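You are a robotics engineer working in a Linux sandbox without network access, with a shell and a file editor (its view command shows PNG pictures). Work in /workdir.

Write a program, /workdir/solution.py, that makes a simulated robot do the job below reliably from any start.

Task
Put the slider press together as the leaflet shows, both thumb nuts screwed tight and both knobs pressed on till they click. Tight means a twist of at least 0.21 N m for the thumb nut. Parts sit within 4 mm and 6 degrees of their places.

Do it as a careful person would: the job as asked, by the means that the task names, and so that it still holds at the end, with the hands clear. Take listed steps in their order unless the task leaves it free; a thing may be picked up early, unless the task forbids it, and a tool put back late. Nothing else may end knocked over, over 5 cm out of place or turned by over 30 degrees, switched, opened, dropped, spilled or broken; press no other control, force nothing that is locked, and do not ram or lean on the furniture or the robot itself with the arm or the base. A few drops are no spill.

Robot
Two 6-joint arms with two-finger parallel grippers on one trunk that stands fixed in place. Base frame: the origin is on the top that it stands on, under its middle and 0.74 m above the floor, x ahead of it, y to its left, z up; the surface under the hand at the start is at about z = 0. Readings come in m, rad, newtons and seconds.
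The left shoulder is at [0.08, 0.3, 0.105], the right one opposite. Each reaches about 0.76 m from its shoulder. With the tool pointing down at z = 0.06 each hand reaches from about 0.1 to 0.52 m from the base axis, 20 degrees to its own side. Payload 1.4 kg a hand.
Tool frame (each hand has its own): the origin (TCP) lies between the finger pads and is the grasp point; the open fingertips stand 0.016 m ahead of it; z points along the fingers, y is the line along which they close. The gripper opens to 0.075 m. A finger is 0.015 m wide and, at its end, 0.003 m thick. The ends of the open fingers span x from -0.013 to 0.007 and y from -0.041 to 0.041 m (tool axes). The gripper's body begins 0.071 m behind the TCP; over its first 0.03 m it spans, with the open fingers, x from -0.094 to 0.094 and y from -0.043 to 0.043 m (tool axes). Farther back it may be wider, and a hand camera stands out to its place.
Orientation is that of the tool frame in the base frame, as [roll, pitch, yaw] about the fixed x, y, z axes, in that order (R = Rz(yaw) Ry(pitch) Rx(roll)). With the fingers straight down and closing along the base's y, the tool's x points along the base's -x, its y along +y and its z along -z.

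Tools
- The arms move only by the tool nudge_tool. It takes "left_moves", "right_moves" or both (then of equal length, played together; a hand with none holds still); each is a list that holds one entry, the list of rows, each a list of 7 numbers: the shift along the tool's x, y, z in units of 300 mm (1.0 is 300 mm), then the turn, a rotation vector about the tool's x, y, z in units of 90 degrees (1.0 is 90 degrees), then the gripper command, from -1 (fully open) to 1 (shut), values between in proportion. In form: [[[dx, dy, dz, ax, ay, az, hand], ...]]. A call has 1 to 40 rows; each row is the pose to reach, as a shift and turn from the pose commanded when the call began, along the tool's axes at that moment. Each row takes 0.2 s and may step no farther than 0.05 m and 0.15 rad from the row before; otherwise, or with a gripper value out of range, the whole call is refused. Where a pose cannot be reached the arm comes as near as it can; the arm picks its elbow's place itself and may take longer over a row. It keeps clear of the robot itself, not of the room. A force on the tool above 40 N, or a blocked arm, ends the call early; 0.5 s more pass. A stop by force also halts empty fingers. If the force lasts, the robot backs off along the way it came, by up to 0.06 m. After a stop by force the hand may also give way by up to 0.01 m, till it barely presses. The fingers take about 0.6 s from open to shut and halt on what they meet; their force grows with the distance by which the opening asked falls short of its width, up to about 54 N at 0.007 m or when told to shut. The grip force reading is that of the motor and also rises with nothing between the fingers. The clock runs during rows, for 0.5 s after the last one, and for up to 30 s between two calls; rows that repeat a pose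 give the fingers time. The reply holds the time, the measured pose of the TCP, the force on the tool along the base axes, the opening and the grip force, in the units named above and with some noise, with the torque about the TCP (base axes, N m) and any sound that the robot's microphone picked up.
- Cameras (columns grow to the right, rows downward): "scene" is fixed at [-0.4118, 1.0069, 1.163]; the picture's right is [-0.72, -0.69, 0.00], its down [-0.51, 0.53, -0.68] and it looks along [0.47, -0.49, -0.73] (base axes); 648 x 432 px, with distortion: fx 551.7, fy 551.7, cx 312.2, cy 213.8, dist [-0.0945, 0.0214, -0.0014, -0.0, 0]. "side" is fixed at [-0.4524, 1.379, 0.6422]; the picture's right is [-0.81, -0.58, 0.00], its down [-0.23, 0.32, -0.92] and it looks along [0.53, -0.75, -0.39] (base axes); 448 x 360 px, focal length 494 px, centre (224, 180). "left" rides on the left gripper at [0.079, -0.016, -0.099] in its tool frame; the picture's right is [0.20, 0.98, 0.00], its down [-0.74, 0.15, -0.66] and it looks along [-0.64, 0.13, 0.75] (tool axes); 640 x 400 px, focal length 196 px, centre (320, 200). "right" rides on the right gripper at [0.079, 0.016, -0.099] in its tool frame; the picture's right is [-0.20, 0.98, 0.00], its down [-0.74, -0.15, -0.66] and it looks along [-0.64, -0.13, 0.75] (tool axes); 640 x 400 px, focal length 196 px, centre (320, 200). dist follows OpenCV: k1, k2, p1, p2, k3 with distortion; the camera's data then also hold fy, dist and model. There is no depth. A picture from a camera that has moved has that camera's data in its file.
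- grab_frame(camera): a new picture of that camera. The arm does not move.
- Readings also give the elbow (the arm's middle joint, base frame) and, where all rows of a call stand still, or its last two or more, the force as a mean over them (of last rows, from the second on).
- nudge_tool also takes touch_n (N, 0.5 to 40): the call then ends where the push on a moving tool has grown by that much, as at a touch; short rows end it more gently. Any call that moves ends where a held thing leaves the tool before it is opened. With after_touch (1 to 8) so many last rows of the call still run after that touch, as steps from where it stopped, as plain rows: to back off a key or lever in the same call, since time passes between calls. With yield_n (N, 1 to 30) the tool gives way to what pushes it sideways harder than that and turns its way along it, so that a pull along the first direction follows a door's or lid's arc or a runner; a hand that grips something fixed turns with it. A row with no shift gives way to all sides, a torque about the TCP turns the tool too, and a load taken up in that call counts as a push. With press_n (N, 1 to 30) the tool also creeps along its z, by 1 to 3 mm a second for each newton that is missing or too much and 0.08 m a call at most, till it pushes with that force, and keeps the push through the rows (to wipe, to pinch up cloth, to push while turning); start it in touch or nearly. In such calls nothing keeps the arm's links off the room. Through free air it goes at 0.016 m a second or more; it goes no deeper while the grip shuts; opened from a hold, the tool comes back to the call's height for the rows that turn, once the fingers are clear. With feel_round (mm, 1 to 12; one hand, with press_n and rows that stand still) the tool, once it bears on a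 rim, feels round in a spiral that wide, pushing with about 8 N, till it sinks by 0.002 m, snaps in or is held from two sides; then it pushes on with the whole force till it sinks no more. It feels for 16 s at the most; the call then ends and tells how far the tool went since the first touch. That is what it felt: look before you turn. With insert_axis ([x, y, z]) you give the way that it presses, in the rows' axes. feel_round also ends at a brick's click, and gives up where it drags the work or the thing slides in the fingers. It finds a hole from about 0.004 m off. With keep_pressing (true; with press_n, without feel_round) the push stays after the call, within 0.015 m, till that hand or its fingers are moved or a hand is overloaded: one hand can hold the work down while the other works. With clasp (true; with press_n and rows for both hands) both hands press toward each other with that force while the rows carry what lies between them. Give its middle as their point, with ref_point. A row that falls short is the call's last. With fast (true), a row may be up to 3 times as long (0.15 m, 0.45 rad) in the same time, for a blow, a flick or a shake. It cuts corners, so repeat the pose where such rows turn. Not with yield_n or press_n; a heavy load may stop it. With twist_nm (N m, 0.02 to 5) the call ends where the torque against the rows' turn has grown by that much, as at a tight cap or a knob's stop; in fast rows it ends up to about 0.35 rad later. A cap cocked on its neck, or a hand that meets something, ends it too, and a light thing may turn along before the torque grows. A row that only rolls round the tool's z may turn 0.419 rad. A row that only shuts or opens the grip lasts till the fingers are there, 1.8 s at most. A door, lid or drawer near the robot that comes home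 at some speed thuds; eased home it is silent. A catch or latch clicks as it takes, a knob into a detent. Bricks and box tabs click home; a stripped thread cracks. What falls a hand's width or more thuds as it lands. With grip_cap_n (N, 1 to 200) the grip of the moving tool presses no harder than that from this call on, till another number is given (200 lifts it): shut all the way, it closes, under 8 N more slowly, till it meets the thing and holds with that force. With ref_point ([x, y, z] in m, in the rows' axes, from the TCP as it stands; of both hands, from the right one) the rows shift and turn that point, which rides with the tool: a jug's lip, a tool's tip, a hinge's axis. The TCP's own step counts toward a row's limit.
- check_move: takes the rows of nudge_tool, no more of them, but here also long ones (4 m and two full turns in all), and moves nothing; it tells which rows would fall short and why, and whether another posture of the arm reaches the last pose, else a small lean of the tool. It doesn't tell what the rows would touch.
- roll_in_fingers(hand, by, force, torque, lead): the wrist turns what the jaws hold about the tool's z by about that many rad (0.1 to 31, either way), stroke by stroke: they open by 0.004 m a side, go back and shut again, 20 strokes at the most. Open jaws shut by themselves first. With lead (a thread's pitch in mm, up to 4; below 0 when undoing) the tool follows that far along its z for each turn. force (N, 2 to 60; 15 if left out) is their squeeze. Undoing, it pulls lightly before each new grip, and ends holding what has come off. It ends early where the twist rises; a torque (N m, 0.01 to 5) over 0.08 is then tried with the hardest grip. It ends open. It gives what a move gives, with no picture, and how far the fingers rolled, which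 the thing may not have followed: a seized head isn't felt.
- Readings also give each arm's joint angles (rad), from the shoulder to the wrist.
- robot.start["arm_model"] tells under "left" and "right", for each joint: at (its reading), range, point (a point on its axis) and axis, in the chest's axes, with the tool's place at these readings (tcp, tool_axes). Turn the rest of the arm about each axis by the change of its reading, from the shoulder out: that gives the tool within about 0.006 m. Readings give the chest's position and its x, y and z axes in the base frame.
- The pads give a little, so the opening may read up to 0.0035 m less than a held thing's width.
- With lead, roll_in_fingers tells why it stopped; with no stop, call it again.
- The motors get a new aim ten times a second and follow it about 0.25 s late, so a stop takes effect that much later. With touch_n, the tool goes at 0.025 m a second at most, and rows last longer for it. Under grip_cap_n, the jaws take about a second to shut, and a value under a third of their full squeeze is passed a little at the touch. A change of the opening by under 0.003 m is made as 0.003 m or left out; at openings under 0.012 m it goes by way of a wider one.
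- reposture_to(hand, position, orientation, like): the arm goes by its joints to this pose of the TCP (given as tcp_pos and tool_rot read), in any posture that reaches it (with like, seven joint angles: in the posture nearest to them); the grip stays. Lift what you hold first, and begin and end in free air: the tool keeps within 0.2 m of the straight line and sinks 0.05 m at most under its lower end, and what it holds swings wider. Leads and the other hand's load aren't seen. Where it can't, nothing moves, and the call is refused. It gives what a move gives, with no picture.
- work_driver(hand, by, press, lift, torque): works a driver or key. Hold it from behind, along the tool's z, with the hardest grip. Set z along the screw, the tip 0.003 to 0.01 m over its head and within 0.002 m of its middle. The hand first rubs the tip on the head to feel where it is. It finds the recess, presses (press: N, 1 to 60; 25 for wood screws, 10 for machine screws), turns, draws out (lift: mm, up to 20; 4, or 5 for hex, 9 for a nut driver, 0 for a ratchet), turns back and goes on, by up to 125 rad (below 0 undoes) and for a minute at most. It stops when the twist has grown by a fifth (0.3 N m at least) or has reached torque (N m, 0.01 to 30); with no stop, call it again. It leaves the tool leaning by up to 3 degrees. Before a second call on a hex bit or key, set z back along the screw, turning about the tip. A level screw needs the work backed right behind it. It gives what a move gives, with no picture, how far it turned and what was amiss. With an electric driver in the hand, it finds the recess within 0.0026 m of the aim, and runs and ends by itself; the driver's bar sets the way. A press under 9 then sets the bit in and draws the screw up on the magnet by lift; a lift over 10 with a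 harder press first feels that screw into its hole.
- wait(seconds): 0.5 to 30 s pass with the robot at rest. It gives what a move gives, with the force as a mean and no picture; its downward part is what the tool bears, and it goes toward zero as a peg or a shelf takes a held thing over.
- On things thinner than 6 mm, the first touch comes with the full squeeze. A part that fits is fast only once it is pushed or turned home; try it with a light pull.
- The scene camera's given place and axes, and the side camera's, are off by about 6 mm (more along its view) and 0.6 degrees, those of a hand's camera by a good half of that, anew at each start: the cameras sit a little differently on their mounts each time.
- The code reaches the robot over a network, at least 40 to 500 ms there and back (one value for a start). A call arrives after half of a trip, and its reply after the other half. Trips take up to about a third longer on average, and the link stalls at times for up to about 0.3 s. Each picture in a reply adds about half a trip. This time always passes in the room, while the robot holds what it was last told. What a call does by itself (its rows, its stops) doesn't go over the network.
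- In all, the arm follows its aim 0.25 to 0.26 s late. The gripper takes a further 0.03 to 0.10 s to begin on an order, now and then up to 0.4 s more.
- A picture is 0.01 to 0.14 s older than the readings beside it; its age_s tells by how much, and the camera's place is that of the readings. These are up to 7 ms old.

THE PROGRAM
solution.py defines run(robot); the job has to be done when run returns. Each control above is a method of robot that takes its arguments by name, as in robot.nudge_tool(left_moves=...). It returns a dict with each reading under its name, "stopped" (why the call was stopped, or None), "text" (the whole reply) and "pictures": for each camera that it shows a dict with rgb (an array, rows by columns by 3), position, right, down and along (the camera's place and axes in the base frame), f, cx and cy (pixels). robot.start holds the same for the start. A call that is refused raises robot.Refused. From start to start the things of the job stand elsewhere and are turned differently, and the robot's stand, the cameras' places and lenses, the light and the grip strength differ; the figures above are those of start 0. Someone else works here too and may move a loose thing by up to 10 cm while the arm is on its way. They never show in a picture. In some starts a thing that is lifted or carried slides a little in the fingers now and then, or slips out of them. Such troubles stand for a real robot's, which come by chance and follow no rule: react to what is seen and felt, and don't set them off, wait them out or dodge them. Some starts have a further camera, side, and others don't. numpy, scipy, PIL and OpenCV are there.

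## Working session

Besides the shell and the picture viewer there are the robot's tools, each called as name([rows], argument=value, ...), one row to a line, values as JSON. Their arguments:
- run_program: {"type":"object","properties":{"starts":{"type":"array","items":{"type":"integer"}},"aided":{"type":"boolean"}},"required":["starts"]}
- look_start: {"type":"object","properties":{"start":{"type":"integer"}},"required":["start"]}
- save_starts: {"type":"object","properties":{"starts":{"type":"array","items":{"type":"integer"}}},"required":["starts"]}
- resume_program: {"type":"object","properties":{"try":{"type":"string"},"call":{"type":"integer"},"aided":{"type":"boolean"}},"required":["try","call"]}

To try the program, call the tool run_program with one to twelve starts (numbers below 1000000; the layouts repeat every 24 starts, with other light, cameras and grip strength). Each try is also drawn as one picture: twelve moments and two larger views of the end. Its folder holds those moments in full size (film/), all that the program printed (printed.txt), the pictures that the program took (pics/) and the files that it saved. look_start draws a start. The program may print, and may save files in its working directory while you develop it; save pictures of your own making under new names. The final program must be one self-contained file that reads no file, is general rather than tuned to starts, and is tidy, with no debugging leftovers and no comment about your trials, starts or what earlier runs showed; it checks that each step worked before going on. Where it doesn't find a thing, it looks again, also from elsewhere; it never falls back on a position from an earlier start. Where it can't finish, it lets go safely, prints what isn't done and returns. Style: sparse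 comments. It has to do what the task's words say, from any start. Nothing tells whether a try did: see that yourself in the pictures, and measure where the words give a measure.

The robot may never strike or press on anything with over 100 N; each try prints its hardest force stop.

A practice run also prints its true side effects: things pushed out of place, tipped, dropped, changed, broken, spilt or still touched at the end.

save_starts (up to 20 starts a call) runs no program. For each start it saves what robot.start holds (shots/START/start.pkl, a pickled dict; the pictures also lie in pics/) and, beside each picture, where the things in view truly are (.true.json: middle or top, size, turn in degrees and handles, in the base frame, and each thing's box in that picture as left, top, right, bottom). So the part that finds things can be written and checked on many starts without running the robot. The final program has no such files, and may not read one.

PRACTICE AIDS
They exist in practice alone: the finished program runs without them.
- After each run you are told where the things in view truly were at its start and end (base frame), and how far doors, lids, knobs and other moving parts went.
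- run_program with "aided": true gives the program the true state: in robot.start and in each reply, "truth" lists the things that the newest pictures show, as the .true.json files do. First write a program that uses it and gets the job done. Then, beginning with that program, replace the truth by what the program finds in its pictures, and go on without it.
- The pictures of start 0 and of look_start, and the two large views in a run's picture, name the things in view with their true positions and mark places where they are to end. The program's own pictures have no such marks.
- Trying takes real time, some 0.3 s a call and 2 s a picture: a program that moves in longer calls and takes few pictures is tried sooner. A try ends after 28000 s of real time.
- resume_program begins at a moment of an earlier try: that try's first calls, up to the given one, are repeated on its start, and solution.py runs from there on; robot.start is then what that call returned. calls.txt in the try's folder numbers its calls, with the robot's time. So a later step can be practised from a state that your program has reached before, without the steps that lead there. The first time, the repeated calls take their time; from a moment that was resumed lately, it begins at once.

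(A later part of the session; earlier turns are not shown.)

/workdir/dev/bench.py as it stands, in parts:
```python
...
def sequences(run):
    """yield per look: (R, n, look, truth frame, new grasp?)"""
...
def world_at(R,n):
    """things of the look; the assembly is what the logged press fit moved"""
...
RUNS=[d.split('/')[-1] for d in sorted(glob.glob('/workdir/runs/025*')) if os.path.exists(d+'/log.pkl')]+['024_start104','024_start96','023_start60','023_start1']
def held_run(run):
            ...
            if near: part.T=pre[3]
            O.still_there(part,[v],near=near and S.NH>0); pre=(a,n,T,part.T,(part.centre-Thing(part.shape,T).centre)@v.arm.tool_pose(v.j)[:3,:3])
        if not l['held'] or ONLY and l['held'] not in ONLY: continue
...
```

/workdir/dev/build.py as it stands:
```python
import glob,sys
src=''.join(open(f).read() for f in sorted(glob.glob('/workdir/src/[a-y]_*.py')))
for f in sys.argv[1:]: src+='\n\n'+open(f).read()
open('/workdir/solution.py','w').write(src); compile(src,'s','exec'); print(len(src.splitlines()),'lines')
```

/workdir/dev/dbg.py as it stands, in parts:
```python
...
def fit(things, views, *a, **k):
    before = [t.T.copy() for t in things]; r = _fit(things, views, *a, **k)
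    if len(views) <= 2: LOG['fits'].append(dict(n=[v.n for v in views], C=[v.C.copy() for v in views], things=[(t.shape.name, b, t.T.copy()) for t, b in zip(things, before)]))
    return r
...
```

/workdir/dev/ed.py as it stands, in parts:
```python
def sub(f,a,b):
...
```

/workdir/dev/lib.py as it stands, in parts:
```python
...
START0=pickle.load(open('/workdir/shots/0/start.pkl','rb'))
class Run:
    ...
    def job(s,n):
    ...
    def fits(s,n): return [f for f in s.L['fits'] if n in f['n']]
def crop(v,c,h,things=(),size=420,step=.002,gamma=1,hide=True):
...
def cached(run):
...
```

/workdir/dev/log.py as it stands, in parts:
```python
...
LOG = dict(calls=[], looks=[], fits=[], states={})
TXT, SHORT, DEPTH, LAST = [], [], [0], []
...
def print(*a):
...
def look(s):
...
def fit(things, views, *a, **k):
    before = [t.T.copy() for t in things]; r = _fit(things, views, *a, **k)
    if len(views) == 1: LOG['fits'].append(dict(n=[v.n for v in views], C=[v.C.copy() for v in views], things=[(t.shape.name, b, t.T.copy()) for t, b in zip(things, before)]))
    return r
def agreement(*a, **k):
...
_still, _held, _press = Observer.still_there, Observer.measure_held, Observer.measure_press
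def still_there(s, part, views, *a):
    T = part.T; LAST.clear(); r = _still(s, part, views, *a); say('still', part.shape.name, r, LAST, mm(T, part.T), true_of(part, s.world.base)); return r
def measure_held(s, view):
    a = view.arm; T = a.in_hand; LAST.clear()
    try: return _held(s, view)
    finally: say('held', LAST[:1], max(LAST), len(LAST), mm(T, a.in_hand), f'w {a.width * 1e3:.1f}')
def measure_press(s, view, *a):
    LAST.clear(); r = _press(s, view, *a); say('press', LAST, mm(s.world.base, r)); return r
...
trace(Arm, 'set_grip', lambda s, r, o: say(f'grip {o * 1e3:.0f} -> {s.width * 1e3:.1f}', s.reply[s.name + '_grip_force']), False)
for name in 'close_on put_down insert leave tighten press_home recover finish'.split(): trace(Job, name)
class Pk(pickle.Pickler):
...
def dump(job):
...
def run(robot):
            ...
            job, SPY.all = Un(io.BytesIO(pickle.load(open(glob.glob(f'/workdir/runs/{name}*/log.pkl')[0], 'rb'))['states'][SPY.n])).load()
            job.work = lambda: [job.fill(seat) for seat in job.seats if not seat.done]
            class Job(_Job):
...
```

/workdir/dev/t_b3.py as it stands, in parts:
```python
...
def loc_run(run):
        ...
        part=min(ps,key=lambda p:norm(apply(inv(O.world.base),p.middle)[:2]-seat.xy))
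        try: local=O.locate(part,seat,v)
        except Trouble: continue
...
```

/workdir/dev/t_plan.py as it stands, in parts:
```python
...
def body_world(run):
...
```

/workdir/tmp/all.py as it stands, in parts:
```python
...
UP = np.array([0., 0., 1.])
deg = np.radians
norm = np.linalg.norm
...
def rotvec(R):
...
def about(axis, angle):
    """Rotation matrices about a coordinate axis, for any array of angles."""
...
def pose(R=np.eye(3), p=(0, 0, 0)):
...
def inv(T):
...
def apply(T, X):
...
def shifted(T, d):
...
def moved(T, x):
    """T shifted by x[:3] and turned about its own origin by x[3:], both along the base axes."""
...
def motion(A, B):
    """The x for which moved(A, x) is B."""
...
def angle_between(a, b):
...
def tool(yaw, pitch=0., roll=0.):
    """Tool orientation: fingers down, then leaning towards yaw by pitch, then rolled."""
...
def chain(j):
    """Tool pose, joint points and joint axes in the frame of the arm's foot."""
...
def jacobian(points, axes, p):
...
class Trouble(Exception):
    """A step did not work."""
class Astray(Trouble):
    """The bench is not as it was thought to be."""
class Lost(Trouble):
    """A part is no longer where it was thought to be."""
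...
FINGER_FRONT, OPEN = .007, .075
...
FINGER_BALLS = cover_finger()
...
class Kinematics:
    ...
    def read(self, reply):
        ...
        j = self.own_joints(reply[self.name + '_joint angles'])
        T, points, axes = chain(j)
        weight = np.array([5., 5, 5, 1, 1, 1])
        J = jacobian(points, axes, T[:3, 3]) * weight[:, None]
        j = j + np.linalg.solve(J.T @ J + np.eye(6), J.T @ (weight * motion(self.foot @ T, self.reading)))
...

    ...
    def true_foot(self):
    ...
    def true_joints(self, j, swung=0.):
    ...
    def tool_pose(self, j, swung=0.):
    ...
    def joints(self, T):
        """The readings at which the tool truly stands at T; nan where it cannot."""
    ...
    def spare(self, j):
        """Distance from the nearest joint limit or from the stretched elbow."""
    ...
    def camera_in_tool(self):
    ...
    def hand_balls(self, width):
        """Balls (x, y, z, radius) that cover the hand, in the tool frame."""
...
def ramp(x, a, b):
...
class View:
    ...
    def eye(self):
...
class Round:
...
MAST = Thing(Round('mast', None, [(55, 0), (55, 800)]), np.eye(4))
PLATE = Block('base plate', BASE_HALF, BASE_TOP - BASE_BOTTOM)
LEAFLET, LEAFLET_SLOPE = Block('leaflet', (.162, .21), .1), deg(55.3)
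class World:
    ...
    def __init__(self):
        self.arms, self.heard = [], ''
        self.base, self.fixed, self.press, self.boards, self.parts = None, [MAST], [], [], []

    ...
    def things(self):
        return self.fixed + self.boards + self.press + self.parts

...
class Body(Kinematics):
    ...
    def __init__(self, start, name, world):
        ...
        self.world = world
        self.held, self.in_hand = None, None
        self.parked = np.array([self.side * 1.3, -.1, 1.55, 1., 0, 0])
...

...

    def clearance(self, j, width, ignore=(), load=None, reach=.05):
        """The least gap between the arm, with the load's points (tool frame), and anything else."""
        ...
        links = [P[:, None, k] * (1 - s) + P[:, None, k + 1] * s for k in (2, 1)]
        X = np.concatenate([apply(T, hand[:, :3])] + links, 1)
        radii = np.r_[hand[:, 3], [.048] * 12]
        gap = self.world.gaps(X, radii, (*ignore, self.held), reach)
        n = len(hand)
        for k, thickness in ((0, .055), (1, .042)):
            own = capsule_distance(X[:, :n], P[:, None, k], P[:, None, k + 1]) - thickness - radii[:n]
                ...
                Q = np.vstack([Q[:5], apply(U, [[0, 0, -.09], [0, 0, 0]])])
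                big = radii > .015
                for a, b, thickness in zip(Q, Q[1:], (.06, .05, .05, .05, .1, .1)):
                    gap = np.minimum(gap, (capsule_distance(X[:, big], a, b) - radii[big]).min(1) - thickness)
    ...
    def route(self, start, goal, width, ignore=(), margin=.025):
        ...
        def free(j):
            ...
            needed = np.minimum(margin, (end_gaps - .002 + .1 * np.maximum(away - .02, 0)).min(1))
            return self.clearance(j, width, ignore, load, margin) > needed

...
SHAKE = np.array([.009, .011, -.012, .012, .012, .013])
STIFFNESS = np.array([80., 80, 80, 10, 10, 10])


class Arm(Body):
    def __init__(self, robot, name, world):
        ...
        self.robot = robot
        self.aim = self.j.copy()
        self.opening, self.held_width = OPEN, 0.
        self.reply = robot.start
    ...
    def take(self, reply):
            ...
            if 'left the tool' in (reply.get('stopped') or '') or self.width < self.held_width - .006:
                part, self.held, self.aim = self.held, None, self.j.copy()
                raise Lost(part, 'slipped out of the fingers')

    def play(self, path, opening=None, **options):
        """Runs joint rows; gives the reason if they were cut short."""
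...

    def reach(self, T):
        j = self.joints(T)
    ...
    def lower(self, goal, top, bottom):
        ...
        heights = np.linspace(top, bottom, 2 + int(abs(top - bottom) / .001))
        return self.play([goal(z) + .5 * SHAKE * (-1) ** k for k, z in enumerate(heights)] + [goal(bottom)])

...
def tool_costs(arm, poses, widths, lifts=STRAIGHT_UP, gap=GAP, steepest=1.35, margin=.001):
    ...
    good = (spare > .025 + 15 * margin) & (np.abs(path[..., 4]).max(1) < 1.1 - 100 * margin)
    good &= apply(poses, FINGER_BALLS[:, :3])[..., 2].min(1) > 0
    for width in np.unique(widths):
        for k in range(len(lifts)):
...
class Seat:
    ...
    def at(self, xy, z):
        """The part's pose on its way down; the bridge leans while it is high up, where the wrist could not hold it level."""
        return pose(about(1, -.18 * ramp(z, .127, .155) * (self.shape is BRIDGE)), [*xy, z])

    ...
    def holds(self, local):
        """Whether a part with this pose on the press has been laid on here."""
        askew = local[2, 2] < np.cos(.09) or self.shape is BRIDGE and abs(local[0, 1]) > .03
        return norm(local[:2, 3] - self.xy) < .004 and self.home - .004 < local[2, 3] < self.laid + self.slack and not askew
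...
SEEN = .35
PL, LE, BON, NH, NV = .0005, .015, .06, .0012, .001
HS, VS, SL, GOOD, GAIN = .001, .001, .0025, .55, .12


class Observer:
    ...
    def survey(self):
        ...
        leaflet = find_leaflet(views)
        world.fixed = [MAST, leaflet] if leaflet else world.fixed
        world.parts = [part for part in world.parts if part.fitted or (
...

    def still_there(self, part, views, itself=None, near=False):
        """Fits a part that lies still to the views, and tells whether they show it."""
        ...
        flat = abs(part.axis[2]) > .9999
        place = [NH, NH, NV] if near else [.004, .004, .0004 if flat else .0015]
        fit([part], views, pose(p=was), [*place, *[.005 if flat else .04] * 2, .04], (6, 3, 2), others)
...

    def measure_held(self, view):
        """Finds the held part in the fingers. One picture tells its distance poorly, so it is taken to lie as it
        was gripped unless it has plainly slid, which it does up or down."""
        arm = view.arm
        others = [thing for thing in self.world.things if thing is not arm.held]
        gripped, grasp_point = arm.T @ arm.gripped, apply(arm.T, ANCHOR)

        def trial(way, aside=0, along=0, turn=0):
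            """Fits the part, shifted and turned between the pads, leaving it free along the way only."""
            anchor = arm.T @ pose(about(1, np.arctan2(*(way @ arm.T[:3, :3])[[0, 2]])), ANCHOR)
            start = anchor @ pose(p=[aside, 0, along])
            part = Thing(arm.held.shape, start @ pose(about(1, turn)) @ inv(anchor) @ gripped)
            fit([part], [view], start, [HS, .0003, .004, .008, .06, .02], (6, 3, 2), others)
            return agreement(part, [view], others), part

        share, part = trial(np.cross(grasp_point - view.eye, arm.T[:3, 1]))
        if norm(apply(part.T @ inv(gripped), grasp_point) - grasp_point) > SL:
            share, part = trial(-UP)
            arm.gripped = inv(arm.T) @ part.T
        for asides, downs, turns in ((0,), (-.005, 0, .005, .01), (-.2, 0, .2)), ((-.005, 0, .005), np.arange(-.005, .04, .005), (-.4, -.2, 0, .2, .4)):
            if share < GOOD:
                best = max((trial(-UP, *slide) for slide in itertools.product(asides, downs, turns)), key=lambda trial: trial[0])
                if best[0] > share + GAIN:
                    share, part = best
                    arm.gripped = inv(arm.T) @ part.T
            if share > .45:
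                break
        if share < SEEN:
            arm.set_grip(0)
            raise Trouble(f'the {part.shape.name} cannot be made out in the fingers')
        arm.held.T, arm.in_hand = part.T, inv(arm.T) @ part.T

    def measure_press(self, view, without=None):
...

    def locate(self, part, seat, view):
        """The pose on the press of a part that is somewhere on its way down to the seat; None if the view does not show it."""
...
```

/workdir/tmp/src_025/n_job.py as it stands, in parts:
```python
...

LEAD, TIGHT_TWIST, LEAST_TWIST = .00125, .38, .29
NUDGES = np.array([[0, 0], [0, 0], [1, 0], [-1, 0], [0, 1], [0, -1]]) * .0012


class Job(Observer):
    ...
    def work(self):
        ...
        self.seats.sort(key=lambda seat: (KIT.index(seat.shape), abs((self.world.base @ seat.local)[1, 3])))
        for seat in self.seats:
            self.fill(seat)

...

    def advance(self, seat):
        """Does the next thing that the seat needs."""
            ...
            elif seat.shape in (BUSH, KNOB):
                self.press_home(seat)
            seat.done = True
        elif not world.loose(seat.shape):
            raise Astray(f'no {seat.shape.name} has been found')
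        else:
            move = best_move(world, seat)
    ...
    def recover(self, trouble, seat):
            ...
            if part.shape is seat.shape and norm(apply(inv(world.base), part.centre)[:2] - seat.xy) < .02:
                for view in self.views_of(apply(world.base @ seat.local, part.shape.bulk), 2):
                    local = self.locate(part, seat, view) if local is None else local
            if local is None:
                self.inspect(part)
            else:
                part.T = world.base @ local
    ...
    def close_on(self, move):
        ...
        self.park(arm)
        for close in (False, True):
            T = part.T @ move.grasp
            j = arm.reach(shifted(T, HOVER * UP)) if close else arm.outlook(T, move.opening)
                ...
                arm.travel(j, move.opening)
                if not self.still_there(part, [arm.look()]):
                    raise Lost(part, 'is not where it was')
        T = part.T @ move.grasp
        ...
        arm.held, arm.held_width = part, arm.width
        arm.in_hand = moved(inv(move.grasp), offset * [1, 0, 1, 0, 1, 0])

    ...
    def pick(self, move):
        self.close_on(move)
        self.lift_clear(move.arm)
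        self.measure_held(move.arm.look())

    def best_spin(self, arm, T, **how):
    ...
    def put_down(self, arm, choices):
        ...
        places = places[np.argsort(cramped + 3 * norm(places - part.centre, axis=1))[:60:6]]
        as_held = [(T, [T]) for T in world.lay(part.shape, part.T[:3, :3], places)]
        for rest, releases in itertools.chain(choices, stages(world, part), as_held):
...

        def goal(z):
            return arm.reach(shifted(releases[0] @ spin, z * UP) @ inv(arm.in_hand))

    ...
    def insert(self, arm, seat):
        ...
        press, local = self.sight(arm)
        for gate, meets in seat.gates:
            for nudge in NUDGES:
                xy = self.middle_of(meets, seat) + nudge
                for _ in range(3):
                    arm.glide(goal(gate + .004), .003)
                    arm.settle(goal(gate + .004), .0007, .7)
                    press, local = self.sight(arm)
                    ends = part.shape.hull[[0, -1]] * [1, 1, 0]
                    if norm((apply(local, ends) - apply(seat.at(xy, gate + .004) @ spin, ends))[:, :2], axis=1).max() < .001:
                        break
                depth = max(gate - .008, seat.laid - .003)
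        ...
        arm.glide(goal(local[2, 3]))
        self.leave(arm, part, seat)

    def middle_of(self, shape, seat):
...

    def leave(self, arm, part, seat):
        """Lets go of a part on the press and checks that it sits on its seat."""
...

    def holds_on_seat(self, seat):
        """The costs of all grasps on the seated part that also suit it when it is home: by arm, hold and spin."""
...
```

```bash
cd /workdir/dev; cat > e.py <<'E'
from ed import *
# ---- world and arm shape
sub('f',"PLATE = Block(","ARM_FOOT = Block('arm foot', (.04, .1), .02)\nPLATE = Block(")
sub('f',"        self.base, self.fixed, self.press, self.boards, self.parts = None, [MAST], [], [], []",
        "        self.base, self.fixed, self.leaflet, self.press, self.boards, self.parts = None, [MAST], [], [], [], []")
sub('f',"return self.fixed + self.boards","return self.fixed + self.leaflet + self.boards")
sub('m',"        world.fixed = [MAST, leaflet] if leaflet else world.fixed","        world.leaflet = [leaflet] if leaflet else world.leaflet")
cut('f',"        self.held, self.in_hand = None, None","    def clearance(",'''        self.held, self.in_hand, self.gripped = None, None, None
        self.parked = np.array([self.side * 1.3, -.1, 1.55, 1., 0, 0])
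        self.barred = [np.full(6, 9.)]
        world.arms.append(self)
        world.fixed.append(Thing(ARM_FOOT, self.foot))

    def skeleton(self, j):
        """The tool's pose, and the joints' points followed by two in the motor that stands out ahead of the wrist."""
        T, points, axes = chain(self.true_joints(j))
        wrist, hub = points[..., 3:4, :], points[..., 4:5, :]
        motor = hub + [[.06], [.03]] * axes[..., 4:5, :] + [[0], [.47]] * (wrist - hub)
        return self.true_foot() @ T, apply(self.true_foot(), np.concatenate([points, motor], -2))

    def from_barred(self, j):
        """How far joints are from those at which the arm has been stopped."""
        return norm(j[..., None, :] - self.barred, axis=-1).min(-1)

''')
sub('f',"""X = np.concatenate([apply(T, hand[:, :3])] + links, 1)
        radii = np.r_[hand[:, 3], [.048] * 12]""","""X = np.concatenate([apply(T, hand[:, :3]), P[:, 6:]] + links, 1)
        radii = np.r_[hand[:, 3], [.046] * 2, [.048] * 12]""")
sub('f',"((0, .055), (1, .042))","((0, .07), (1, .066))")
sub('f',"big = radii > .015","big = radii > .005")
sub('f',"(.06, .05, .05, .05, .1, .1)","(.07, .066, .06, .06, .1, .1)")
sub('f',"            return self.clearance(j, width, ignore, load, margin) > needed","""            unbarred = self.from_barred(j) > min(.25, self.from_barred(ends).min() - .03)
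            return unbarred & (self.clearance(j, width, ignore, load, margin) > needed)""")
sub('j',"    good &= apply(poses, FINGER_BALLS[:, :3])[..., 2].min(1) > 0\n","    good &= (apply(poses, FINGER_BALLS[:, :3])[..., 2].min(1) > 0) & (arm.from_barred(path).min(1) > .15)\n")
# ---- motion
sub('g',"STIFFNESS = np.array([80., 80, 80, 10, 10, 10])\n","STIFFNESS = np.array([80., 80, 80, 10, 10, 10])\nBRIDGE_WEIGHT = 2.7\n")
sub('g',"        self.aim = self.j.copy()\n        self.opening,","        self.aim, self.lead = self.j.copy(), 0.\n        self.opening,")
sub('g',"part, self.held, self.aim = self.held, None, self.j.copy()","part, self.held, self.aim, self.lead = self.held, None, self.j.copy(), 0.")
cut('g',"    def play(","    def reach(",'''    def give(self, j, force):
        """How far the soft joints give under an upward force on the held part."""
        T, points, axes = chain(j)
        return force * jacobian(points, axes, (T @ self.in_hand)[..., :3, 3])[..., 2, :] / STIFFNESS

    def play(self, path, opening=None, **options):
        """Runs joint rows, aiming higher with the heavy bridge; gives the reason if they were cut short."""
        path = np.vstack([self.between(a, b, .045) for a, b in zip([self.aim, *path], path)])
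        self.opening = self.opening if opening is None else opening
        hand = float(np.clip(1 - 2 * self.opening / OPEN, -1, 1))
        while len(path):
            rows, lead = [], self.give(path, BRIDGE_WEIGHT) if self.held and self.held.shape is BRIDGE else 0 * path
            for D in inv(chain(self.aim + self.lead)[0]) @ chain((path + lead)[:40])[0]:
                turn = rotvec(D[:3, :3])
                rows.append([*(D[:3, 3] / .3).tolist(), *(turn / (np.pi / 2)).tolist(), hand])
                if norm(turn) > 2:
                    break
            try:
                self.take(self.robot.nudge_tool(**{self.name + '_moves': [rows]}, **options))
            except self.robot.Refused as refusal:
                raise Trouble(f'a move was refused: {refusal}') from refusal
            self.aim, self.lead, path = path[len(rows) - 1].copy(), lead[len(rows) - 1], path[len(rows):]
            cut = self.reply['stopped'] or next((key for key in self.reply if 'out of reach' in key or 'leant on' in key), None)
            if cut:
                self.aim, self.lead = self.j.copy(), 0.
                return cut

    def follow(self, path, opening=None):
        """Runs joint rows that ought to be free; where they are not, the arm will keep away from now on."""
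        cut = self.play(path, opening)
        if cut:
            self.barred.append(self.j.copy())
            raise Trouble(f'the {self.name} arm was stopped: {cut}')

    def travel(self, goal, opening=None, ignore=()):
        """Goes to the joint readings goal along a free way."""
        opening = self.opening if opening is None else opening
        width = self.width if self.held else max(opening, self.width)
        way = [self.aim, *self.route(self.j, goal, width, ignore)]
        step = .03 if self.held else .04
        self.follow(np.vstack([self.between(a, b, step) for a, b in zip(way, way[1:])]), opening)

    def settle(self, goal, within, size=1.):
        """Works the joints free of their friction with a dying shake about the goal."""
        for attempt in range(3):
            centre = goal if attempt == 0 else self.aim + .7 * (goal - self.j)
            self.follow([centre + size * SHAKE * (1 - k / 12) * (-1) ** k for k in range(13)])
            miss = motion(self.tool_pose(goal), self.tool_pose(self.j))
            if norm(miss[:3] * [1, 1, .7]) < within:
                break
        self.aim = goal.copy()

    def glide(self, goal, step=.008):
        self.follow(self.between(self.aim, goal, step))

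''')
sub('g',"        return self.play([goal(z) + .5 * SHAKE","        self.follow([goal(z) + .5 * SHAKE")
sub('g',"""        T, points, axes = chain(j)
        aim = j - force * jacobian(points, axes, apply(T, self.in_hand[:3, 3]))[2] / STIFFNESS
""","""        aim = j - self.give(j, force)
""")
sub('j',"-.18 * ramp(z, .127, .155) * (self.shape is BRIDGE)","-6.4 * max(z - .127, 0) * (self.shape is BRIDGE)")
# ---- looking
sub('m',"PL, LE, BON, NH, NV = .0005, .015, .06, .0012, .001\nHS, VS, SL, GOOD, GAIN = .001, .001, .0025, .55, .12\n",
 """# How a held part may have slid: aside, down and turning; first the likelier ways.
SLIDES = (list(itertools.product([0], [-.005, 0, .005, .01], [-.2, 0, .2])),
          list(itertools.product([-.005, 0, .005], np.arange(-.005, .04, .005), [-.4, -.2, 0, .2, .4])))
""")
sub('m',"itself=None, near=False):","itself=None, known=False):")
sub('m',"place = [NH, NH, NV] if near else","place = [.0008] * 3 if known else")
cut('m',"    def measure_held(","    def measure_press(",'''    def measure_held(self, view):
        """Finds the held part in the fingers.

        One picture tells its distance poorly, so it is taken to lie as it was gripped unless it has plainly slid.
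        """
        arm = view.arm
        others = [thing for thing in self.world.things if thing is not arm.held]
        gripped, grasp_point = arm.T @ arm.gripped, apply(arm.T, ANCHOR)

        def trial(way, aside=0, along=0, turn=0):
            anchor = arm.T @ pose(about(1, np.arctan2(*(way @ arm.T[:3, :3])[[0, 2]])), ANCHOR)
            start = anchor @ pose(p=[aside, 0, along])
            part = Thing(arm.held.shape, start @ pose(about(1, turn)) @ inv(anchor) @ gripped)
            fit([part], [view], start, [.0012, .0003, .004, .008, .06, .02], (6, 3, 2), others)
            return agreement(part, [view], others), part

        share, part = trial(np.cross(grasp_point - view.eye, arm.T[:3, 1]))
        slid = norm(apply(part.T @ inv(gripped), grasp_point) - grasp_point) > .0025
        if slid:
            share, part = trial(-UP)
        for slides, enough in zip(SLIDES, (.55, .45)):
            if share < enough:
                best = max((trial(-UP, *slide) for slide in slides), key=lambda found: found[0])
                if best[0] > share + .12:
                    (share, part), slid = best, True
        if share < SEEN:
            arm.set_grip(0)
            raise Trouble(f'the {part.shape.name} cannot be made out in the fingers')
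        arm.held.T, arm.in_hand = part.T, inv(arm.T) @ part.T
        arm.gripped = arm.in_hand if slid else arm.gripped

''')
cut('m',"    def locate(",None,'''    def locate(self, part, seat, views):
        """The pose on the press of a part that is somewhere on its way down to the seat; None if the views do not show it."""
        world, trials = self.world, []
        for view in views:
            view.C = world.base @ inv(self.measure_press(view, part)) @ view.C
        others = [thing for thing in world.assembly if thing is not part]
        for z in np.arange(seat.home, seat.hover - .008, .003):
            probe = Thing(part.shape, world.base @ pose(p=[*seat.xy, z]))
            play, lean = (.0004, .012) if z < seat.laid + .002 else (.0015, .06)
            fit([probe], views, pose(p=probe.T[:3, 3]), [play, play, .0015, lean, lean, .02], (5, 3, 2), others)
            trials.append((agreement(probe, views, others), play < .001, inv(world.base) @ probe.T))
        share, _, local = max(trials, key=lambda trial: trial[0] + .1 * trial[1])
        return local if share > .45 else None

    def locate_from_sides(self, part, seat):
        return self.locate(part, seat, self.views_of(apply(self.world.base @ seat.local, part.shape.height * UP), 2))
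''')
sub('j',"""        askew = local[2, 2]""","""        if local is None:
            return False
        askew = local[2, 2]""")
# ---- job
sub('n',"NUDGES = np.array([[0, 0], [0, 0], [1, 0], [-1, 0], [0, 1], [0, -1]]) * .0012\n",
 "# Tries at a part that hangs up: away from the camera, where it is measured worst, and across.\nNUDGES = np.array([[0, 0], [0, 0], [-1.3, 0], [1.3, 0], [0, 1.2], [0, -1.2], [-2.8, 0], [2.8, 0]]) / 1000\n")
cut('n',"        for seat in self.seats:\n            self.fill(seat)","    def advance(",'''        self.assemble()

    def assemble(self):
        trouble = None
        for _ in range(120):
            seat = next((seat for seat in self.seats if not seat.done), None)
            if seat is None:
                return
            if seat.failures > 8:
                break
            try:
                if trouble:
                    self.recover(trouble, seat)
                trouble = None
                self.advance(seat)
            except Trouble as new:
                trouble = new
                seat.failures += 1
                print(f'{seat.name}: {trouble}')
        raise Trouble(f'the {seat.name} could not be fitted')

''')
sub('n',"""                self.press_home(seat)
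            seat.done = True
""","""                self.press_home(seat)
            elif seat.shape is BRIDGE:
                self.check_plungers(seat)
            seat.done, world.heard = True, ''
""")
sub('n',"""                for view in self.views_of(apply(world.base @ seat.local, part.shape.bulk), 2):
                    local = self.locate(part, seat, view) if local is None else local
""","""                local = self.locate_from_sides(part, seat)
""")
sub('n',"""        for close in (False, True):
""","""        seen = False
        for close in (False, True):
""")
sub('n',"""                if not self.still_there(part, [arm.look()]):
""","""                seen = self.still_there(part, [arm.look()], known=seen)
                if not seen:
""")
sub('n',"        arm.in_hand = moved(inv(move.grasp)","        arm.in_hand = arm.gripped = moved(inv(move.grasp)")
sub('n',"""        self.lift_clear(move.arm)
        self.measure_held(move.arm.look())
""","""        for _ in range(3):
            self.lift_clear(move.arm)
            expected = move.part.bounds[0][2]
            self.measure_held(move.arm.look())
            if move.part.bounds[0][2] > expected - .008:
                break
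""")
sub('n',"as_held = [(T, [T]) for T in world.lay(part.shape, part.T[:3, :3], places)]","as_held = [(T, [shifted(T, z * UP)]) for z in (0, .006, .015) for T in world.lay(part.shape, part.T[:3, :3], places)]")
cut('n',"        def goal(z):\n            return arm.reach(press @ seat.at(xy, z)","        for gate, meets in seat.gates:",'''        def tool_at(z):
            return press @ seat.at(xy, z) @ spin @ inv(arm.in_hand)

        def goal(z):
            return arm.reach(tool_at(z))

        j = arm.outlook(tool_at(seat.hover), arm.width) if seat.hover < POST_TOP else None
        if j is not None:
            arm.travel(j)
            self.sight(arm)
        column = arm.joints(np.array([tool_at(seat.hover + rise) for rise in (0, .007, .014, .021)]))
        column = column[np.cumprod(arm.spare(column) > .04) > 0]
        free = np.cumprod(arm.clearance(column, arm.width, load=arm.load()) > .003) > 0 if len(column) else []
        arm.travel(column[free][-1] if any(free) else goal(seat.hover))
        press, local = self.sight(arm)
        ray = apply(inv(press), apply(arm.T, arm.camera_in_tool()[:3, 3])) - local[:3, 3]
        nudges = NUDGES @ about(2, np.arctan2(-ray[1], -ray[0]))[:2, :2].T
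''')
sub('n',"""            for nudge in NUDGES:
                xy = self.middle_of""","""            for nudge in nudges:
                xy = self.middle_of""")
sub('n',"        for nudge in NUDGES:\n","        for nudge in nudges[:6]:\n")
cut('n',"    def leave(","    def holds_on_seat(",'''    def leave(self, arm, part, seat, top=np.inf):
        """Lets go of a part on the press and checks that it sits on its seat; looks twice if it seems higher than top."""
        arm.release(NARROW_GAP)
        arm.lift(max(HOVER, part.bounds[1][2] + .025 - arm.T[2, 3]))
        local = self.locate(part, seat, [arm.look()])
        if not seat.holds(local) or local[2, 3] > top:
            local = self.locate_from_sides(part, seat)
        if not seat.holds(local):
            raise Lost(part, 'does not sit on its seat')
        seat.take(part, local, self.world.base)

    def check_plungers(self, bridge):
        """Makes sure that both plungers stand in the bridge; if one does not, the bridge has to come off again."""
        views = self.views_of(apply(self.world.base, POST_TOP * UP), 2)
        for seat in self.seats:
            if seat.shape is PLUNGER and not (seat.holds(self.locate(seat.part, seat, views))
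                                              or seat.holds(self.locate_from_sides(seat.part, seat))):
                for undone in (seat, bridge):
                    undone.part.fitted, undone.part, undone.done = False, None, False
                raise Astray(f'the {seat.name} does not stand in the bridge')

''')
sub('n',"""        self.leave(arm, part, seat)
        if seat.seen > seat.home + .003:""","""        self.leave(arm, part, seat, seat.home + DOWN_WITHIN)
        if seat.seen > seat.home + DOWN_WITHIN:""")
sub('n',"""        self.leave(arm, part, seat)
        if not (clicked() or part.shape is BUSH and seat.seen < seat.home + .003):""","""        self.leave(arm, part, seat, seat.home + DOWN_WITHIN if part.shape is BUSH else np.inf)
        if not (clicked() or part.shape is BUSH and seat.seen < seat.home + DOWN_WITHIN):""")
sub('n',"LEAD, TIGHT_TWIST, LEAST_TWIST = .00125, .38, .29\n","LEAD, TIGHT_TWIST, LEAST_TWIST = .00125, .38, .29\nDOWN_WITHIN = .003\n")
# ---- dev
sub('log.py',"def still_there(s, part, views, *a):\n    T = part.T; LAST.clear(); r = _still(s, part, views, *a);","def still_there(s, part, views, *a, **k):\n    T = part.T; LAST.clear(); r = _still(s, part, views, *a, **k);")
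sub('log.py',"max(LAST), len","max(LAST, default=0), len")
sub('log.py',"job.work = lambda: [job.fill(seat) for seat in job.seats if not seat.done]","job.work = job.assemble")
sub('log.py',"press_home recover finish'","press_home recover finish check_plungers'")
sub('log.py',"    if len(views) == 1: LOG","    if len(views) <= 2: LOG")
sub('bench.py',"near=near and S.NH>0","known=near")
sub('t_b3.py',"O.locate(part,seat,v)","O.locate(part,seat,[v])")
E
python3 e.py; grep -n "undone.part.fitted" ../src/n_job.py; cat t_plan.py t_self.py
```

```text
260:                    undone.part.fitted, undone.part, undone.done = False, None, False
from t_find import *
def body_world(run):
    W,views,tr,d=world_of(run); old=W.arms; W.arms=[]; fixed=W.fixed
    for a in old:
        b=Body(START0,a.name,W); b.error=a.error; b.camera_seat=a.camera_seat
    W.fixed=fixed; W.parts=[Thing(SHAPES[n],T) for n,T in pickle.load(open(f'/workdir/tmp/parts_{run}.pkl','rb'))]
    return W
def sim(run):
    W=body_world(run); out=f'{run[-2:]}({int(run.split("start")[-1])%24 if "start" in run else 1}) '; t0=time.time()
    for k,shape in enumerate(KIT):
        seat=Seat(shape,(1 if KIT.index(shape)==k else -1)*(-1 if W.base[1,3]>0 else 1)); s=''
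        for n in range(7):
            parts=[p for p in W.parts if p.shape is shape and not p.fitted]
            if not parts: s+='?'; break
            G=GRASPS[shape]
            try: m=best_move(W,seat)
            except Trouble: m=types.SimpleNamespace(cost=np.inf,part=parts[0])
            if np.isinf(m.cost):
                s+='INF'; m.part.T=W.base@seat.local; m.part.fitted=True; break
            if n or m.release is not None or m.cost>EASY: s+=f'{m.arm.name[0]}{np.degrees(np.arccos(-(m.part.T@m.grasp)[2,2])):.0f}'
            if m.release is None:
                m.part.T=W.base@seat.local; m.part.fitted=True; s+=f'={m.cost:.0f}' if m.cost>EASY else ''; break
            m.part.T=m.rest; t=np.degrees(angle_between(m.release[:3,2],UP)); s+='>'+(f'(t{t:.0f})' if t>1 else '')
        if s: out+=f'{shape.name[-4:]} {s}; '
    return out+f'[{time.time()-t0:.0f}s]'
if __name__=='__main__':
    import multiprocessing as mp
    cv2.setNumThreads(1)
    runs=[d.split('/')[-1] for d in sorted(glob.glob('/workdir/runs/02[12]*'))]+['007_start20','011']
    if sys.argv[1:]: runs=[r for r in runs if r[-2:] in sys.argv[1:]]
    with mp.Pool(2) as P:
        for o in P.imap(sim,runs): print(o,flush=True)
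from lib import *
import re
for run in sorted(glob.glob('/workdir/runs/025*')):
    if not os.path.exists(run+'/log.pkl'): continue
    R=Run(run.split('/')[-1]); W=World(); A={n:Body(START0,n,W) for n in('left','right')}; seen=0; best=(9,)
    for n,nm,kw,r in R.L['calls']:
        if nm!='nudge_tool': continue
        name='left' if 'left_moves' in kw else 'right'; a=A[name]; o=A['right' if name=='left' else 'left']
        rr={k:np.float64(v) if k.startswith(('left_','right_')) else v for k,v in r.items()}; a.read(rr); o.read(rr)
        msg=[str(v) for k,v in r.items() if 'out of reach' in k]
        T,P=a.skeleton(a.j); U,Q=o.skeleton(o.j); H=a.hand_balls(a.width); X=apply(T,H[:,:3])
        g=[capsule_distance(X,p,q)-H[:,3] for p,q in((P[0],P[1]),(P[1],P[2]),(Q[0],Q[1]),(Q[1],Q[2]),(np.zeros(3),UP))]
        d=np.array([x.min() for x in g])*1e3
        if msg and seen<7:
            seen+=1; k=d.argmin(); print(run[-3:],n,name,'j',a.j,'d',d.round(),'ball',H[g[k].argmin()]*1e3,msg[0][-75:])
        if not msg and d.min()<best[0]*1e3: k=d.argmin(); best=(d.min()/1e3,n,d.round(),H[g[k].argmin()]*1e3,a.j)
    print(run[-3:],'least ok',best[1:])
```

```bash
cd /workdir/dev; python3 - <<'E'
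from lib import *
W=World(); A=[Body(START0,n,W) for n in('left','right')]
for arm in A:
    out=[]
    for bearing,r,z,pitch,roll in SURVEY:
        a=deg(bearing)*arm.side; j=arm.joints(arm.foot@pose(tool(a,pitch,deg(roll)*arm.side),[r*np.cos(a),r*np.sin(a),z])); out.append(arm.clearance(j,OPEN)[0])
    print(np.round(np.array(out)*1e3), 'parked',arm.clearance(arm.parked,OPEN), 'start', arm.clearance(arm.j,OPEN))
E
time python3 t_plan.py
```

```text
[101. 101. 101. 101. 101.  19.  69.  69.  69. 101. 101. 101. 101.  69.  69.] parked [0.1] start [0.07]
[101. 101. 101. 101. 101.  19.  69.  69.  69. 101. 101. 101. 101.  69.  69.] parked [0.1] start [0.07]
48(0) knob r30>(t97)l52; [18s]
50(2) idge l38>l0; bush l12>(t69)l32; knob l11>(t82)l37; [34s]
51(3) knob r30>(t123)r10>(t75)r37; [26s]
55(7) [8s]
57(9) disc l42>l0; ring l39>l0; bush l45>(t97)l45; [29s]
61(13) [7s]
62(14) bush l30>r15; [13s]
64(16)  nut INF; bush l45>(t97)r52; bush l45>(t97)l45; knob r17>(t75)r37; [82s]
65(17) [10s]
66(18) idge l26>l0;  nut r28>l8; [20s]
69(21) bush l45>(t97)l45; [24s]
71(23) [9s]
52(4) disc l3>l8>INF;  nut r30>l8; [22s]
53(5) [10s]
54(6) idge l41>l0; [10s]
56(8)  nut r0>l8; [10s]
58(10) idge l44=5;  nut r30>l15; [11s]
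59(11) [9s]
60(12) [9s]
63(15) idge l19>l8; [10s]
67(19)  nut r0>l8; [11s]
70(22) nger r5>l8; [17s]
20(20) [9s]
11(1) ring r52>l0; [10s]
real	3m39.955s
user	6m34.706s
sys	0m1.564s
```

```bash
cd /workdir/dev; cat > t_b5.py <<'E'
from bench import *
# plunger check after the bridge, on the pictures of later steps
for run in RUNS[:12]:
    s=run[-3:]+' '; k=0
    for R,n,l,B,new in sequences(run):
        if l['held'] or not any(f['things'][0][0]=='base plate' and any(t[0]=='bridge' for t in f['things']) for f in R.fits(n)): continue
        O,_,ok=world_at(R,n); v=R.view(n)
        for side in (1,-1):
            seat=Seat(PLUNGER,side); part=min([p for p in O.world.parts if p.shape is PLUNGER],key=lambda p:norm(apply(inv(O.world.base),p.middle)[:2]-seat.xy))
            ag=[]; old=S.agreement; S.agreement=lambda *a:(ag.append(old(*a)),ag[-1])[1]
            local=O.locate(part,seat,[v]); S.agreement=old; s+=f'{n}:{int(seat.holds(local))}({max(ag[2:]):.2f}) '
        k+=1
        if k>2: break
    print(s)
E
python3 t_b5.py
```

```text
120 313:1(0.86) 313:1(0.73) 447:0(0.00) 447:1(0.78) 512:1(0.69) 512:1(0.83) 
122 373:1(0.76) 373:1(0.71) 482:1(0.84) 482:1(0.72) 511:1(0.74) 511:1(0.85) 
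123 
124 
126 350:1(0.74) 350:1(0.71) 484:0(0.00) 484:1(0.73) 514:1(0.68) 514:1(0.67) 
127 485:1(0.74) 485:1(0.91) 594:1(0.84) 594:0(0.00) 628:1(0.73) 628:1(0.76) 
129 456:1(0.72) 456:1(0.76) 567:1(0.77) 567:1(0.76) 610:1(0.76) 610:1(0.59) 
130 315:1(0.80) 315:1(0.71) 449:0(0.00) 449:1(0.85) 495:1(0.66) 495:1(0.77) 
136 405:1(0.60) 405:1(0.73) 514:1(0.62) 514:1(0.71) 543:0(0.08) 543:0(0.15) 
141 335:0(0.51) 335:1(0.62) 447:1(0.69) 447:1(0.78) 
142 327:0(0.14) 327:1(0.78) 459:0(0.00) 459:1(0.82) 491:1(0.72) 491:1(0.76) 
143 353:1(0.65) 353:0(0.39) 485:0(0.00) 485:0(0.22) 507:1(0.46) 507:0(0.19) 
```

```bash
cd /workdir/dev; cat > t_inf.py <<'E'
from t_plan import *
import inspect
def why(W,part,T):
    G=GRASPS[part.shape]; was=part.T; part.T=T
    for arm in W.arms:
        poses=(T@G.poses); w=np.broadcast_to(G.width[:,None],poses.shape[:2]).ravel(); poses=poses.reshape(-1,4,4); ok=-poses[:,2,2]>np.cos(1.35); poses,w=poses[ok],w[ok]
        path=arm.joints(STRAIGHT_UP@poses[:,None]); ok=(arm.spare(path).min(1)>.02)&(apply(poses,FINGER_BALLS[:,:3])[...,2].min(1)>0)
        if not ok.any(): print(arm.name,'unreachable'); continue
        j=path[ok,0]; c=arm.clearance(j,min(w[0]+NARROW_GAP,OPEN),reach=.01); k=np.argsort(-c)[:3]
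        for i in k:
            T_,P=arm.skeleton(j[i]); H=arm.hand_balls(min(w[0]+NARROW_GAP,OPEN)); X=apply(T_,H[:,:3])
            d={t.shape.name:round(1e3*min((t.distance(X)-H[:,3]).min(),9),1) for t in W.things if (t.distance(X)-H[:,3]).min()<.004}
            m={t.shape.name:round(1e3*(t.distance(P[6:])-.046).min(),1) for t in W.things if (t.distance(P[6:])-.046).min()<.004}
            print(arm.name,round(c[i]*1e3,1),'j',j[i],d,'motor',m,'own',[round(1e3*(capsule_distance(X,P[q],P[q+1])-H[:,3]).min()) for q in(0,1)])
    part.T=was
for run,shape in (('64',NUT),('52',DISC)):
    run=[d.split('/')[-1] for d in sorted(glob.glob('/workdir/runs/02[12]*')) if d.endswith(run)][0]; W=body_world(run); print(run,'base',W.base[:3,3])
    for k,s in enumerate(KIT[:KIT.index(shape)]):
        seat=Seat(s,(1 if KIT.index(s)==k else -1)); p=W.loose(s)[0]; p.T=W.base@seat.local; p.fitted=True
    for p in W.loose(shape):
        print(p.centre*1e3,np.degrees(angle_between(p.axis,UP))); why(W,p,p.T)
E
python3 t_inf.py
```

```text
021_start64 base [ 0.35 -0.05  0.  ]
[ 237.84 -163.      9.43] 0.006329830647315965
left 4.2 j [-1.37  0.97  0.84  1.29  0.2  -1.57] {} motor {} own [425, 222]
left 4.2 j [-1.37  0.86  1.04  1.15  0.2  -1.75] {} motor {} own [406, 232]
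left 4.2 j [-1.36  0.78  1.2   1.04  0.19 -1.94] {} motor {} own [387, 240]
right 4.2 j [ 0.81  0.29  2.    1.1  -0.1   0.42] {} motor {} own [141, 116]
right 4.2 j [ 0.85  0.25  2.04  1.07 -0.13  0.55] {} motor {} own [146, 125]
right 4.2 j [ 0.89  0.22  2.09  1.04 -0.16  0.68] {} motor {} own [153, 135]
[ 141.8  -274.51    9.37] 0.07572778522285616
left -5.3 j [-1.18  1.13  0.73  1.04 -0.7   1.87] {'board': np.float64(-5.3), 'thumb nut': np.float64(3.0)} motor {} own [465, 239]
left -5.5 j [-1.28  0.98  0.88  0.76 -0.72 -0.89] {'thumb nut': np.float64(-1.6)} motor {} own [451, 256]
left -5.5 j [-1.27  0.8   1.29  0.29 -0.72 -0.64] {'thumb nut': np.float64(-1.6)} motor {} own [433, 276]
right -8.7 j [-0.37  0.21  2.43  1.14  0.2  -0.35] {'board': np.float64(-8.3)} motor {} own [61, 60]
right -9.3 j [-0.37  0.19  2.43  1.16  0.2  -0.35] {'board': np.float64(-7.8)} motor {} own [61, 60]
right -9.7 j [-0.37  0.18  2.42  1.17  0.2  -0.35] {'board': np.float64(-5.3)} motor {} own [60, 60]
022_start52 base [0.35 0.25 0.  ]
[465.51 293.47   5.59] 0.012047915399103992
left 4.6 j [ 0.2   0.45  1.77  0.79 -0.26  1.9 ] {} motor {} own [293, 247]
left 4.6 j [ 0.2   0.51  1.67  0.88 -0.27  1.71] {} motor {} own [310, 246]
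left 4.6 j [ 0.2   0.58  1.56  0.96 -0.27  1.53] {} motor {} own [327, 241]
right -44.3 j [0.88 1.23 0.72 0.01 0.45 0.18] {'base plate': np.float64(-4.0), 'plunger': np.float64(-23.2)} motor {} own [524, 282]
right -44.3 j [ 0.92  1.16  0.87 -0.1   0.25  0.09] {'base plate': np.float64(-20.6), 'plunger': np.float64(-5.8)} motor {} own [515, 283]
right -44.3 j [ 0.96  1.14  0.92 -0.14  0.05  0.  ] {'base plate': np.float64(-20.6), 'post': np.float64(1.9), 'pad': np.float64(1.7), 'plunger': np.float64(-1.2)} motor {'post': np.float64(-4.5)} own [512, 284]
[133.44 369.55   6.03] 0.05373776760359452
left -2.8 j [ 1.19  0.11  2.38  1.08 -0.17  0.35] {'arm foot': np.float64(-2.5)} motor {} own [72, 63]
left -2.8 j [ 1.19  0.12  2.39  1.08 -0.17  0.35] {'arm foot': np.float64(-2.7)} motor {} own [72, 63]
left -3.0 j [ 1.21  0.26  2.32  1.13 -0.2   0.31] {'arm foot': np.float64(-3.0)} motor {} own [72, 65]
right -38.8 j [1.33 1.14 0.76 0.27 0.63 0.41] {'arm foot': np.float64(1.6)} motor {} own [510, 275]
right -39.7 j [1.33 1.14 0.77 0.27 0.63 0.41] {'arm foot': np.float64(1.6)} motor {} own [510, 276]
right -40.6 j [1.33 1.15 0.77 0.26 0.63 0.41] {'arm foot': np.float64(1.6)} motor {} own [510, 276]
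```

```bash
cd /workdir/dev; cat > t_foot.py <<'E'
from t_plan import *
ims=[]
for run,c in (('022_start52',[.11,.35,.01]),('021_start64',[.12,-.29,.01])):
    arms,marks,views,tr=cached(run); c=np.array(c); W=body_world(run)
    vs=sorted([v for v in views if v.sees(c+.04*np.vstack([np.eye(3),-np.eye(3)])).mean()>.6],key=lambda v:norm(v.eye-c))[:3]
    ims.append(np.hstack([crop(v,c,.13,[t for t in W.things if t.shape is ARM_FOOT],size=420,gamma=.6,hide=False) for v in vs]+[np.zeros((420,420,3),np.uint8)]*(3-len(vs))))
cv2.imwrite('../tmp/a.png',np.vstack(ims)[...,::-1])
E
python3 t_foot.py
```

```text
(no output)
```

View /workdir/tmp/a.png

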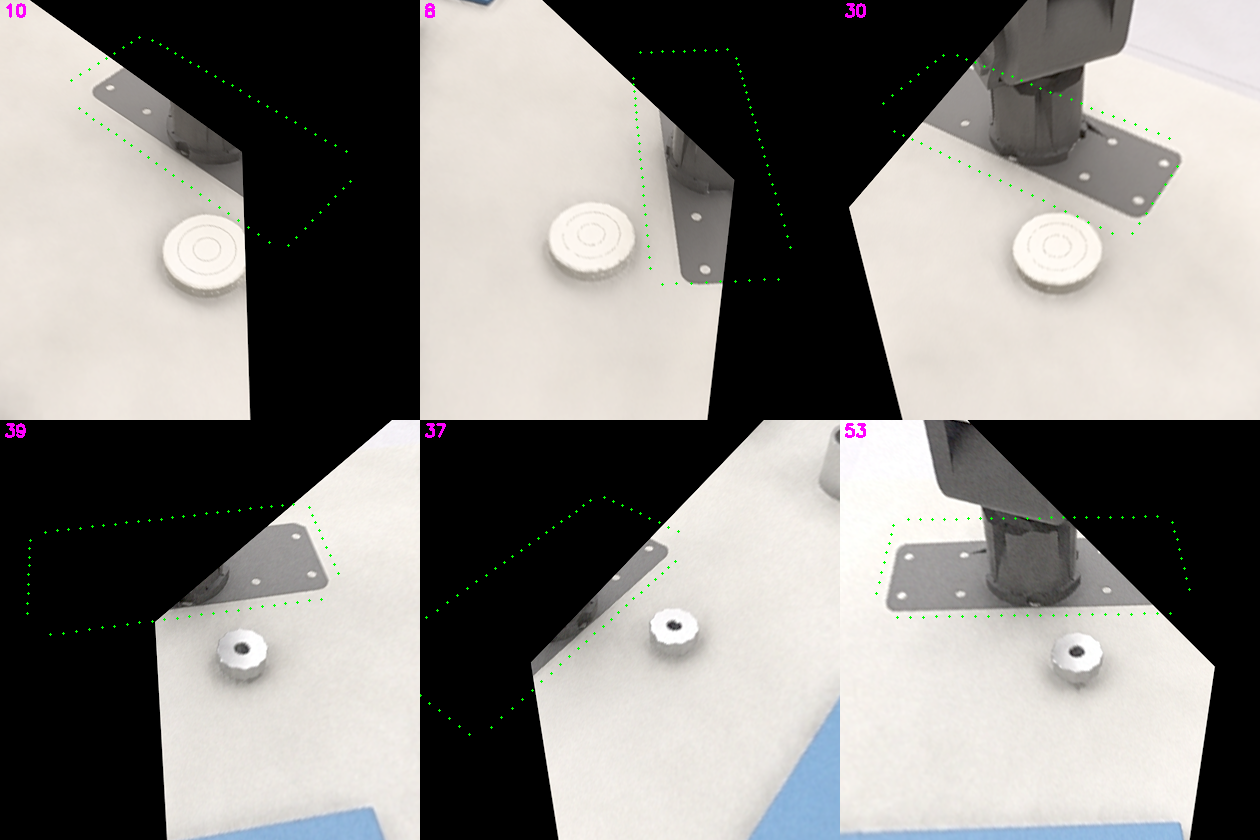

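```bash
cd /workdir; cat > dev/x_self.py <<'E'
import pickle
def run(robot):
    W = World(); L, Rr = [Arm(robot, n, W) for n in ('left', 'right')]
    rng = np.random.default_rng(0); out = []
    for a in (L, Rr): a.lift(.05, .03)
    Rr.play(Rr.between(Rr.aim, Rr.parked, .04))
    n = 0
    while n < 900:
        other = n % 3 == 2
        if other:
            b = rng.uniform(-.3, 1.8); d = np.array([np.cos(b), np.sin(b), 0]); z = rng.uniform(.01, .25)
            R = tool(-np.pi / 2 + rng.uniform(-.6, .6), rng.uniform(0, .9), rng.uniform(-2, 2)); c = Rr.foot[:3, 3]; rs = np.linspace(.24, .03, 32)
        else:
            b = rng.uniform(-1.8, 1.8); d = np.array([np.cos(b), np.sin(b), 0]); z = rng.choice([rng.uniform(.012, .04), rng.uniform(.01, .2)])
            R = tool(b + rng.uniform(-1.5, 1.5), rng.uniform(-.8, .4), rng.uniform(-3, 3)); c = L.foot[:3, 3]; rs = np.linspace(.2, .04, 32)
        J = L.joints(pose(R, c + rs[:, None] * d + z * UP)); J = J[np.cumprod(L.spare(J) > .02) > 0]
        if len(J) < 6: continue
        T, P = L.skeleton(J); H = L.hand_balls(.05); X = apply(T, H[:, :3])
        Q = Rr.skeleton(Rr.j)[1][None] if other else P
        g = np.min([(capsule_distance(X, Q[:, None, k], Q[:, None, k + 1]) - H[:, 3]).min(1) for k in (0, 1)], 0)
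        if g[0] < .09 or g.min() > .062: continue
        path = np.vstack([L.aim + (J[0] - L.aim) * np.linspace(0, 1, 9)[1:-1, None], J]); w = rng.choice([.04, .075])
        rows = [[*(D[:3, 3] / .3).tolist(), *(rotvec(D[:3, :3]) / (np.pi / 2)).tolist(), float(1 - 2 * w / OPEN)] for D in inv(chain(L.aim)[0]) @ chain(path)[0]]
        try: r = robot.check_move(left_moves=[rows])
        except robot.Refused as e: r = dict(text='REFUSED ' + str(e))
        out.append(dict(other=other, path=path, w=w, text=r['text'], oj=Rr.j)); n += 1
    pickle.dump(out, open('self.pkl', 'wb'))
    for o in out[:3]: print(o['text'][:500])
E
python3 dev/build.py dev/x_self.py
```

```text
2195 lines
```

run_program(starts=[1], aided=true)

```text
start 1: the program ran to its end; ended at 112 s after 902 calls; force stops 0; side effects: none; picture: runs/026_start1/film.png
truly, at the start (base frame, m): press bridge middle [0.366, 0.378, 0.014], turned -84.0 degrees; forming disc middle [0.452, 0.172, 0.006], turned -125.0 degrees; forming ring middle [0.176, 0.289, 0.029], turned 123.0 degrees; plunger middle [0.256, -0.227, 0.061], turned -78.0 degrees; guide bush middle [0.156, 0.485, 0.019], turned -61.0 degrees; forming disc middle [0.161, 0.413, 0.014], turned -78.0 degrees; forming ring middle [0.451, 0.387, 0.026], turned 12.0 degrees; plunger middle [0.517, -0.185, 0.057], turned -42.0 degrees; guide bush middle [0.342, 0.624, 0.011], turned -125.0 degrees; thumb nut middle [0.049, -0.136, 0.008], turned -83.0 degrees; press knob middle [0.355, -0.098, 0.025], turned 99.0 degrees; thumb nut middle [0.419, -0.077, 0.016], turned 116.0 degrees; press knob middle [0.255, -0.084, 0.025], turned -19.0 degrees; blue board middle [0.351, -0.207, 0.004], turned -91.0 degrees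; blue board middle [0.291, 0.404, 0.004], turned -88.0 degrees; press base middle [0.308, 0.1, 0.065], turned -90.0 degrees
truly, at the end (base frame, m): press bridge middle [0.366, 0.378, 0.014], turned -84.0 degrees; forming disc middle [0.452, 0.172, 0.006], turned -125.0 degrees; forming ring middle [0.176, 0.289, 0.029], turned 123.0 degrees; plunger middle [0.256, -0.227, 0.061], turned -78.0 degrees; guide bush middle [0.156, 0.485, 0.019], turned -61.0 degrees; forming disc middle [0.161, 0.413, 0.014], turned -78.0 degrees; forming ring middle [0.451, 0.387, 0.026], turned 12.0 degrees; plunger middle [0.517, -0.185, 0.057], turned -42.0 degrees; guide bush middle [0.342, 0.624, 0.011], turned -125.0 degrees; thumb nut middle [0.049, -0.136, 0.008], turned -83.0 degrees; press knob middle [0.355, -0.098, 0.025], turned 99.0 degrees; thumb nut middle [0.419, -0.077, 0.016], turned 116.0 degrees; press knob middle [0.255, -0.084, 0.025], turned -19.0 degrees; blue board middle [0.291, 0.404, 0.004], turned -88.0 degrees; press base middle [0.308, 0.1, 0.065], turned -90.0 degrees; leaflet middle [0.609, 0.085, 0.133], turned -91.0 degrees
left hand would fall short: row 29, 30, 31, 32, 33, 34, 35, 36, 37, 38, 39 (row 29: the arm would meet the robot's body; short by 0.003 m and 0.0 rad; no clear posture reaches the last pose from here)
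left hand would fall short: row 25, 26, 27, 28, 29, 30, 31, 32, 33, 34, 35, 36, 37, 38, 39 (row 25: the arm would meet the robot's body; short by 0.004 m and 0.0 rad; no clear posture reaches the last pose from here)
left hand would fall short: row 29, 30, 31, 32, 33, 34, 35, 36, 37, 38, 39 (row 29: the arm would meet the other arm; short by 0.004 m and 0.0 rad; no clear posture reaches the last pose from here)
```

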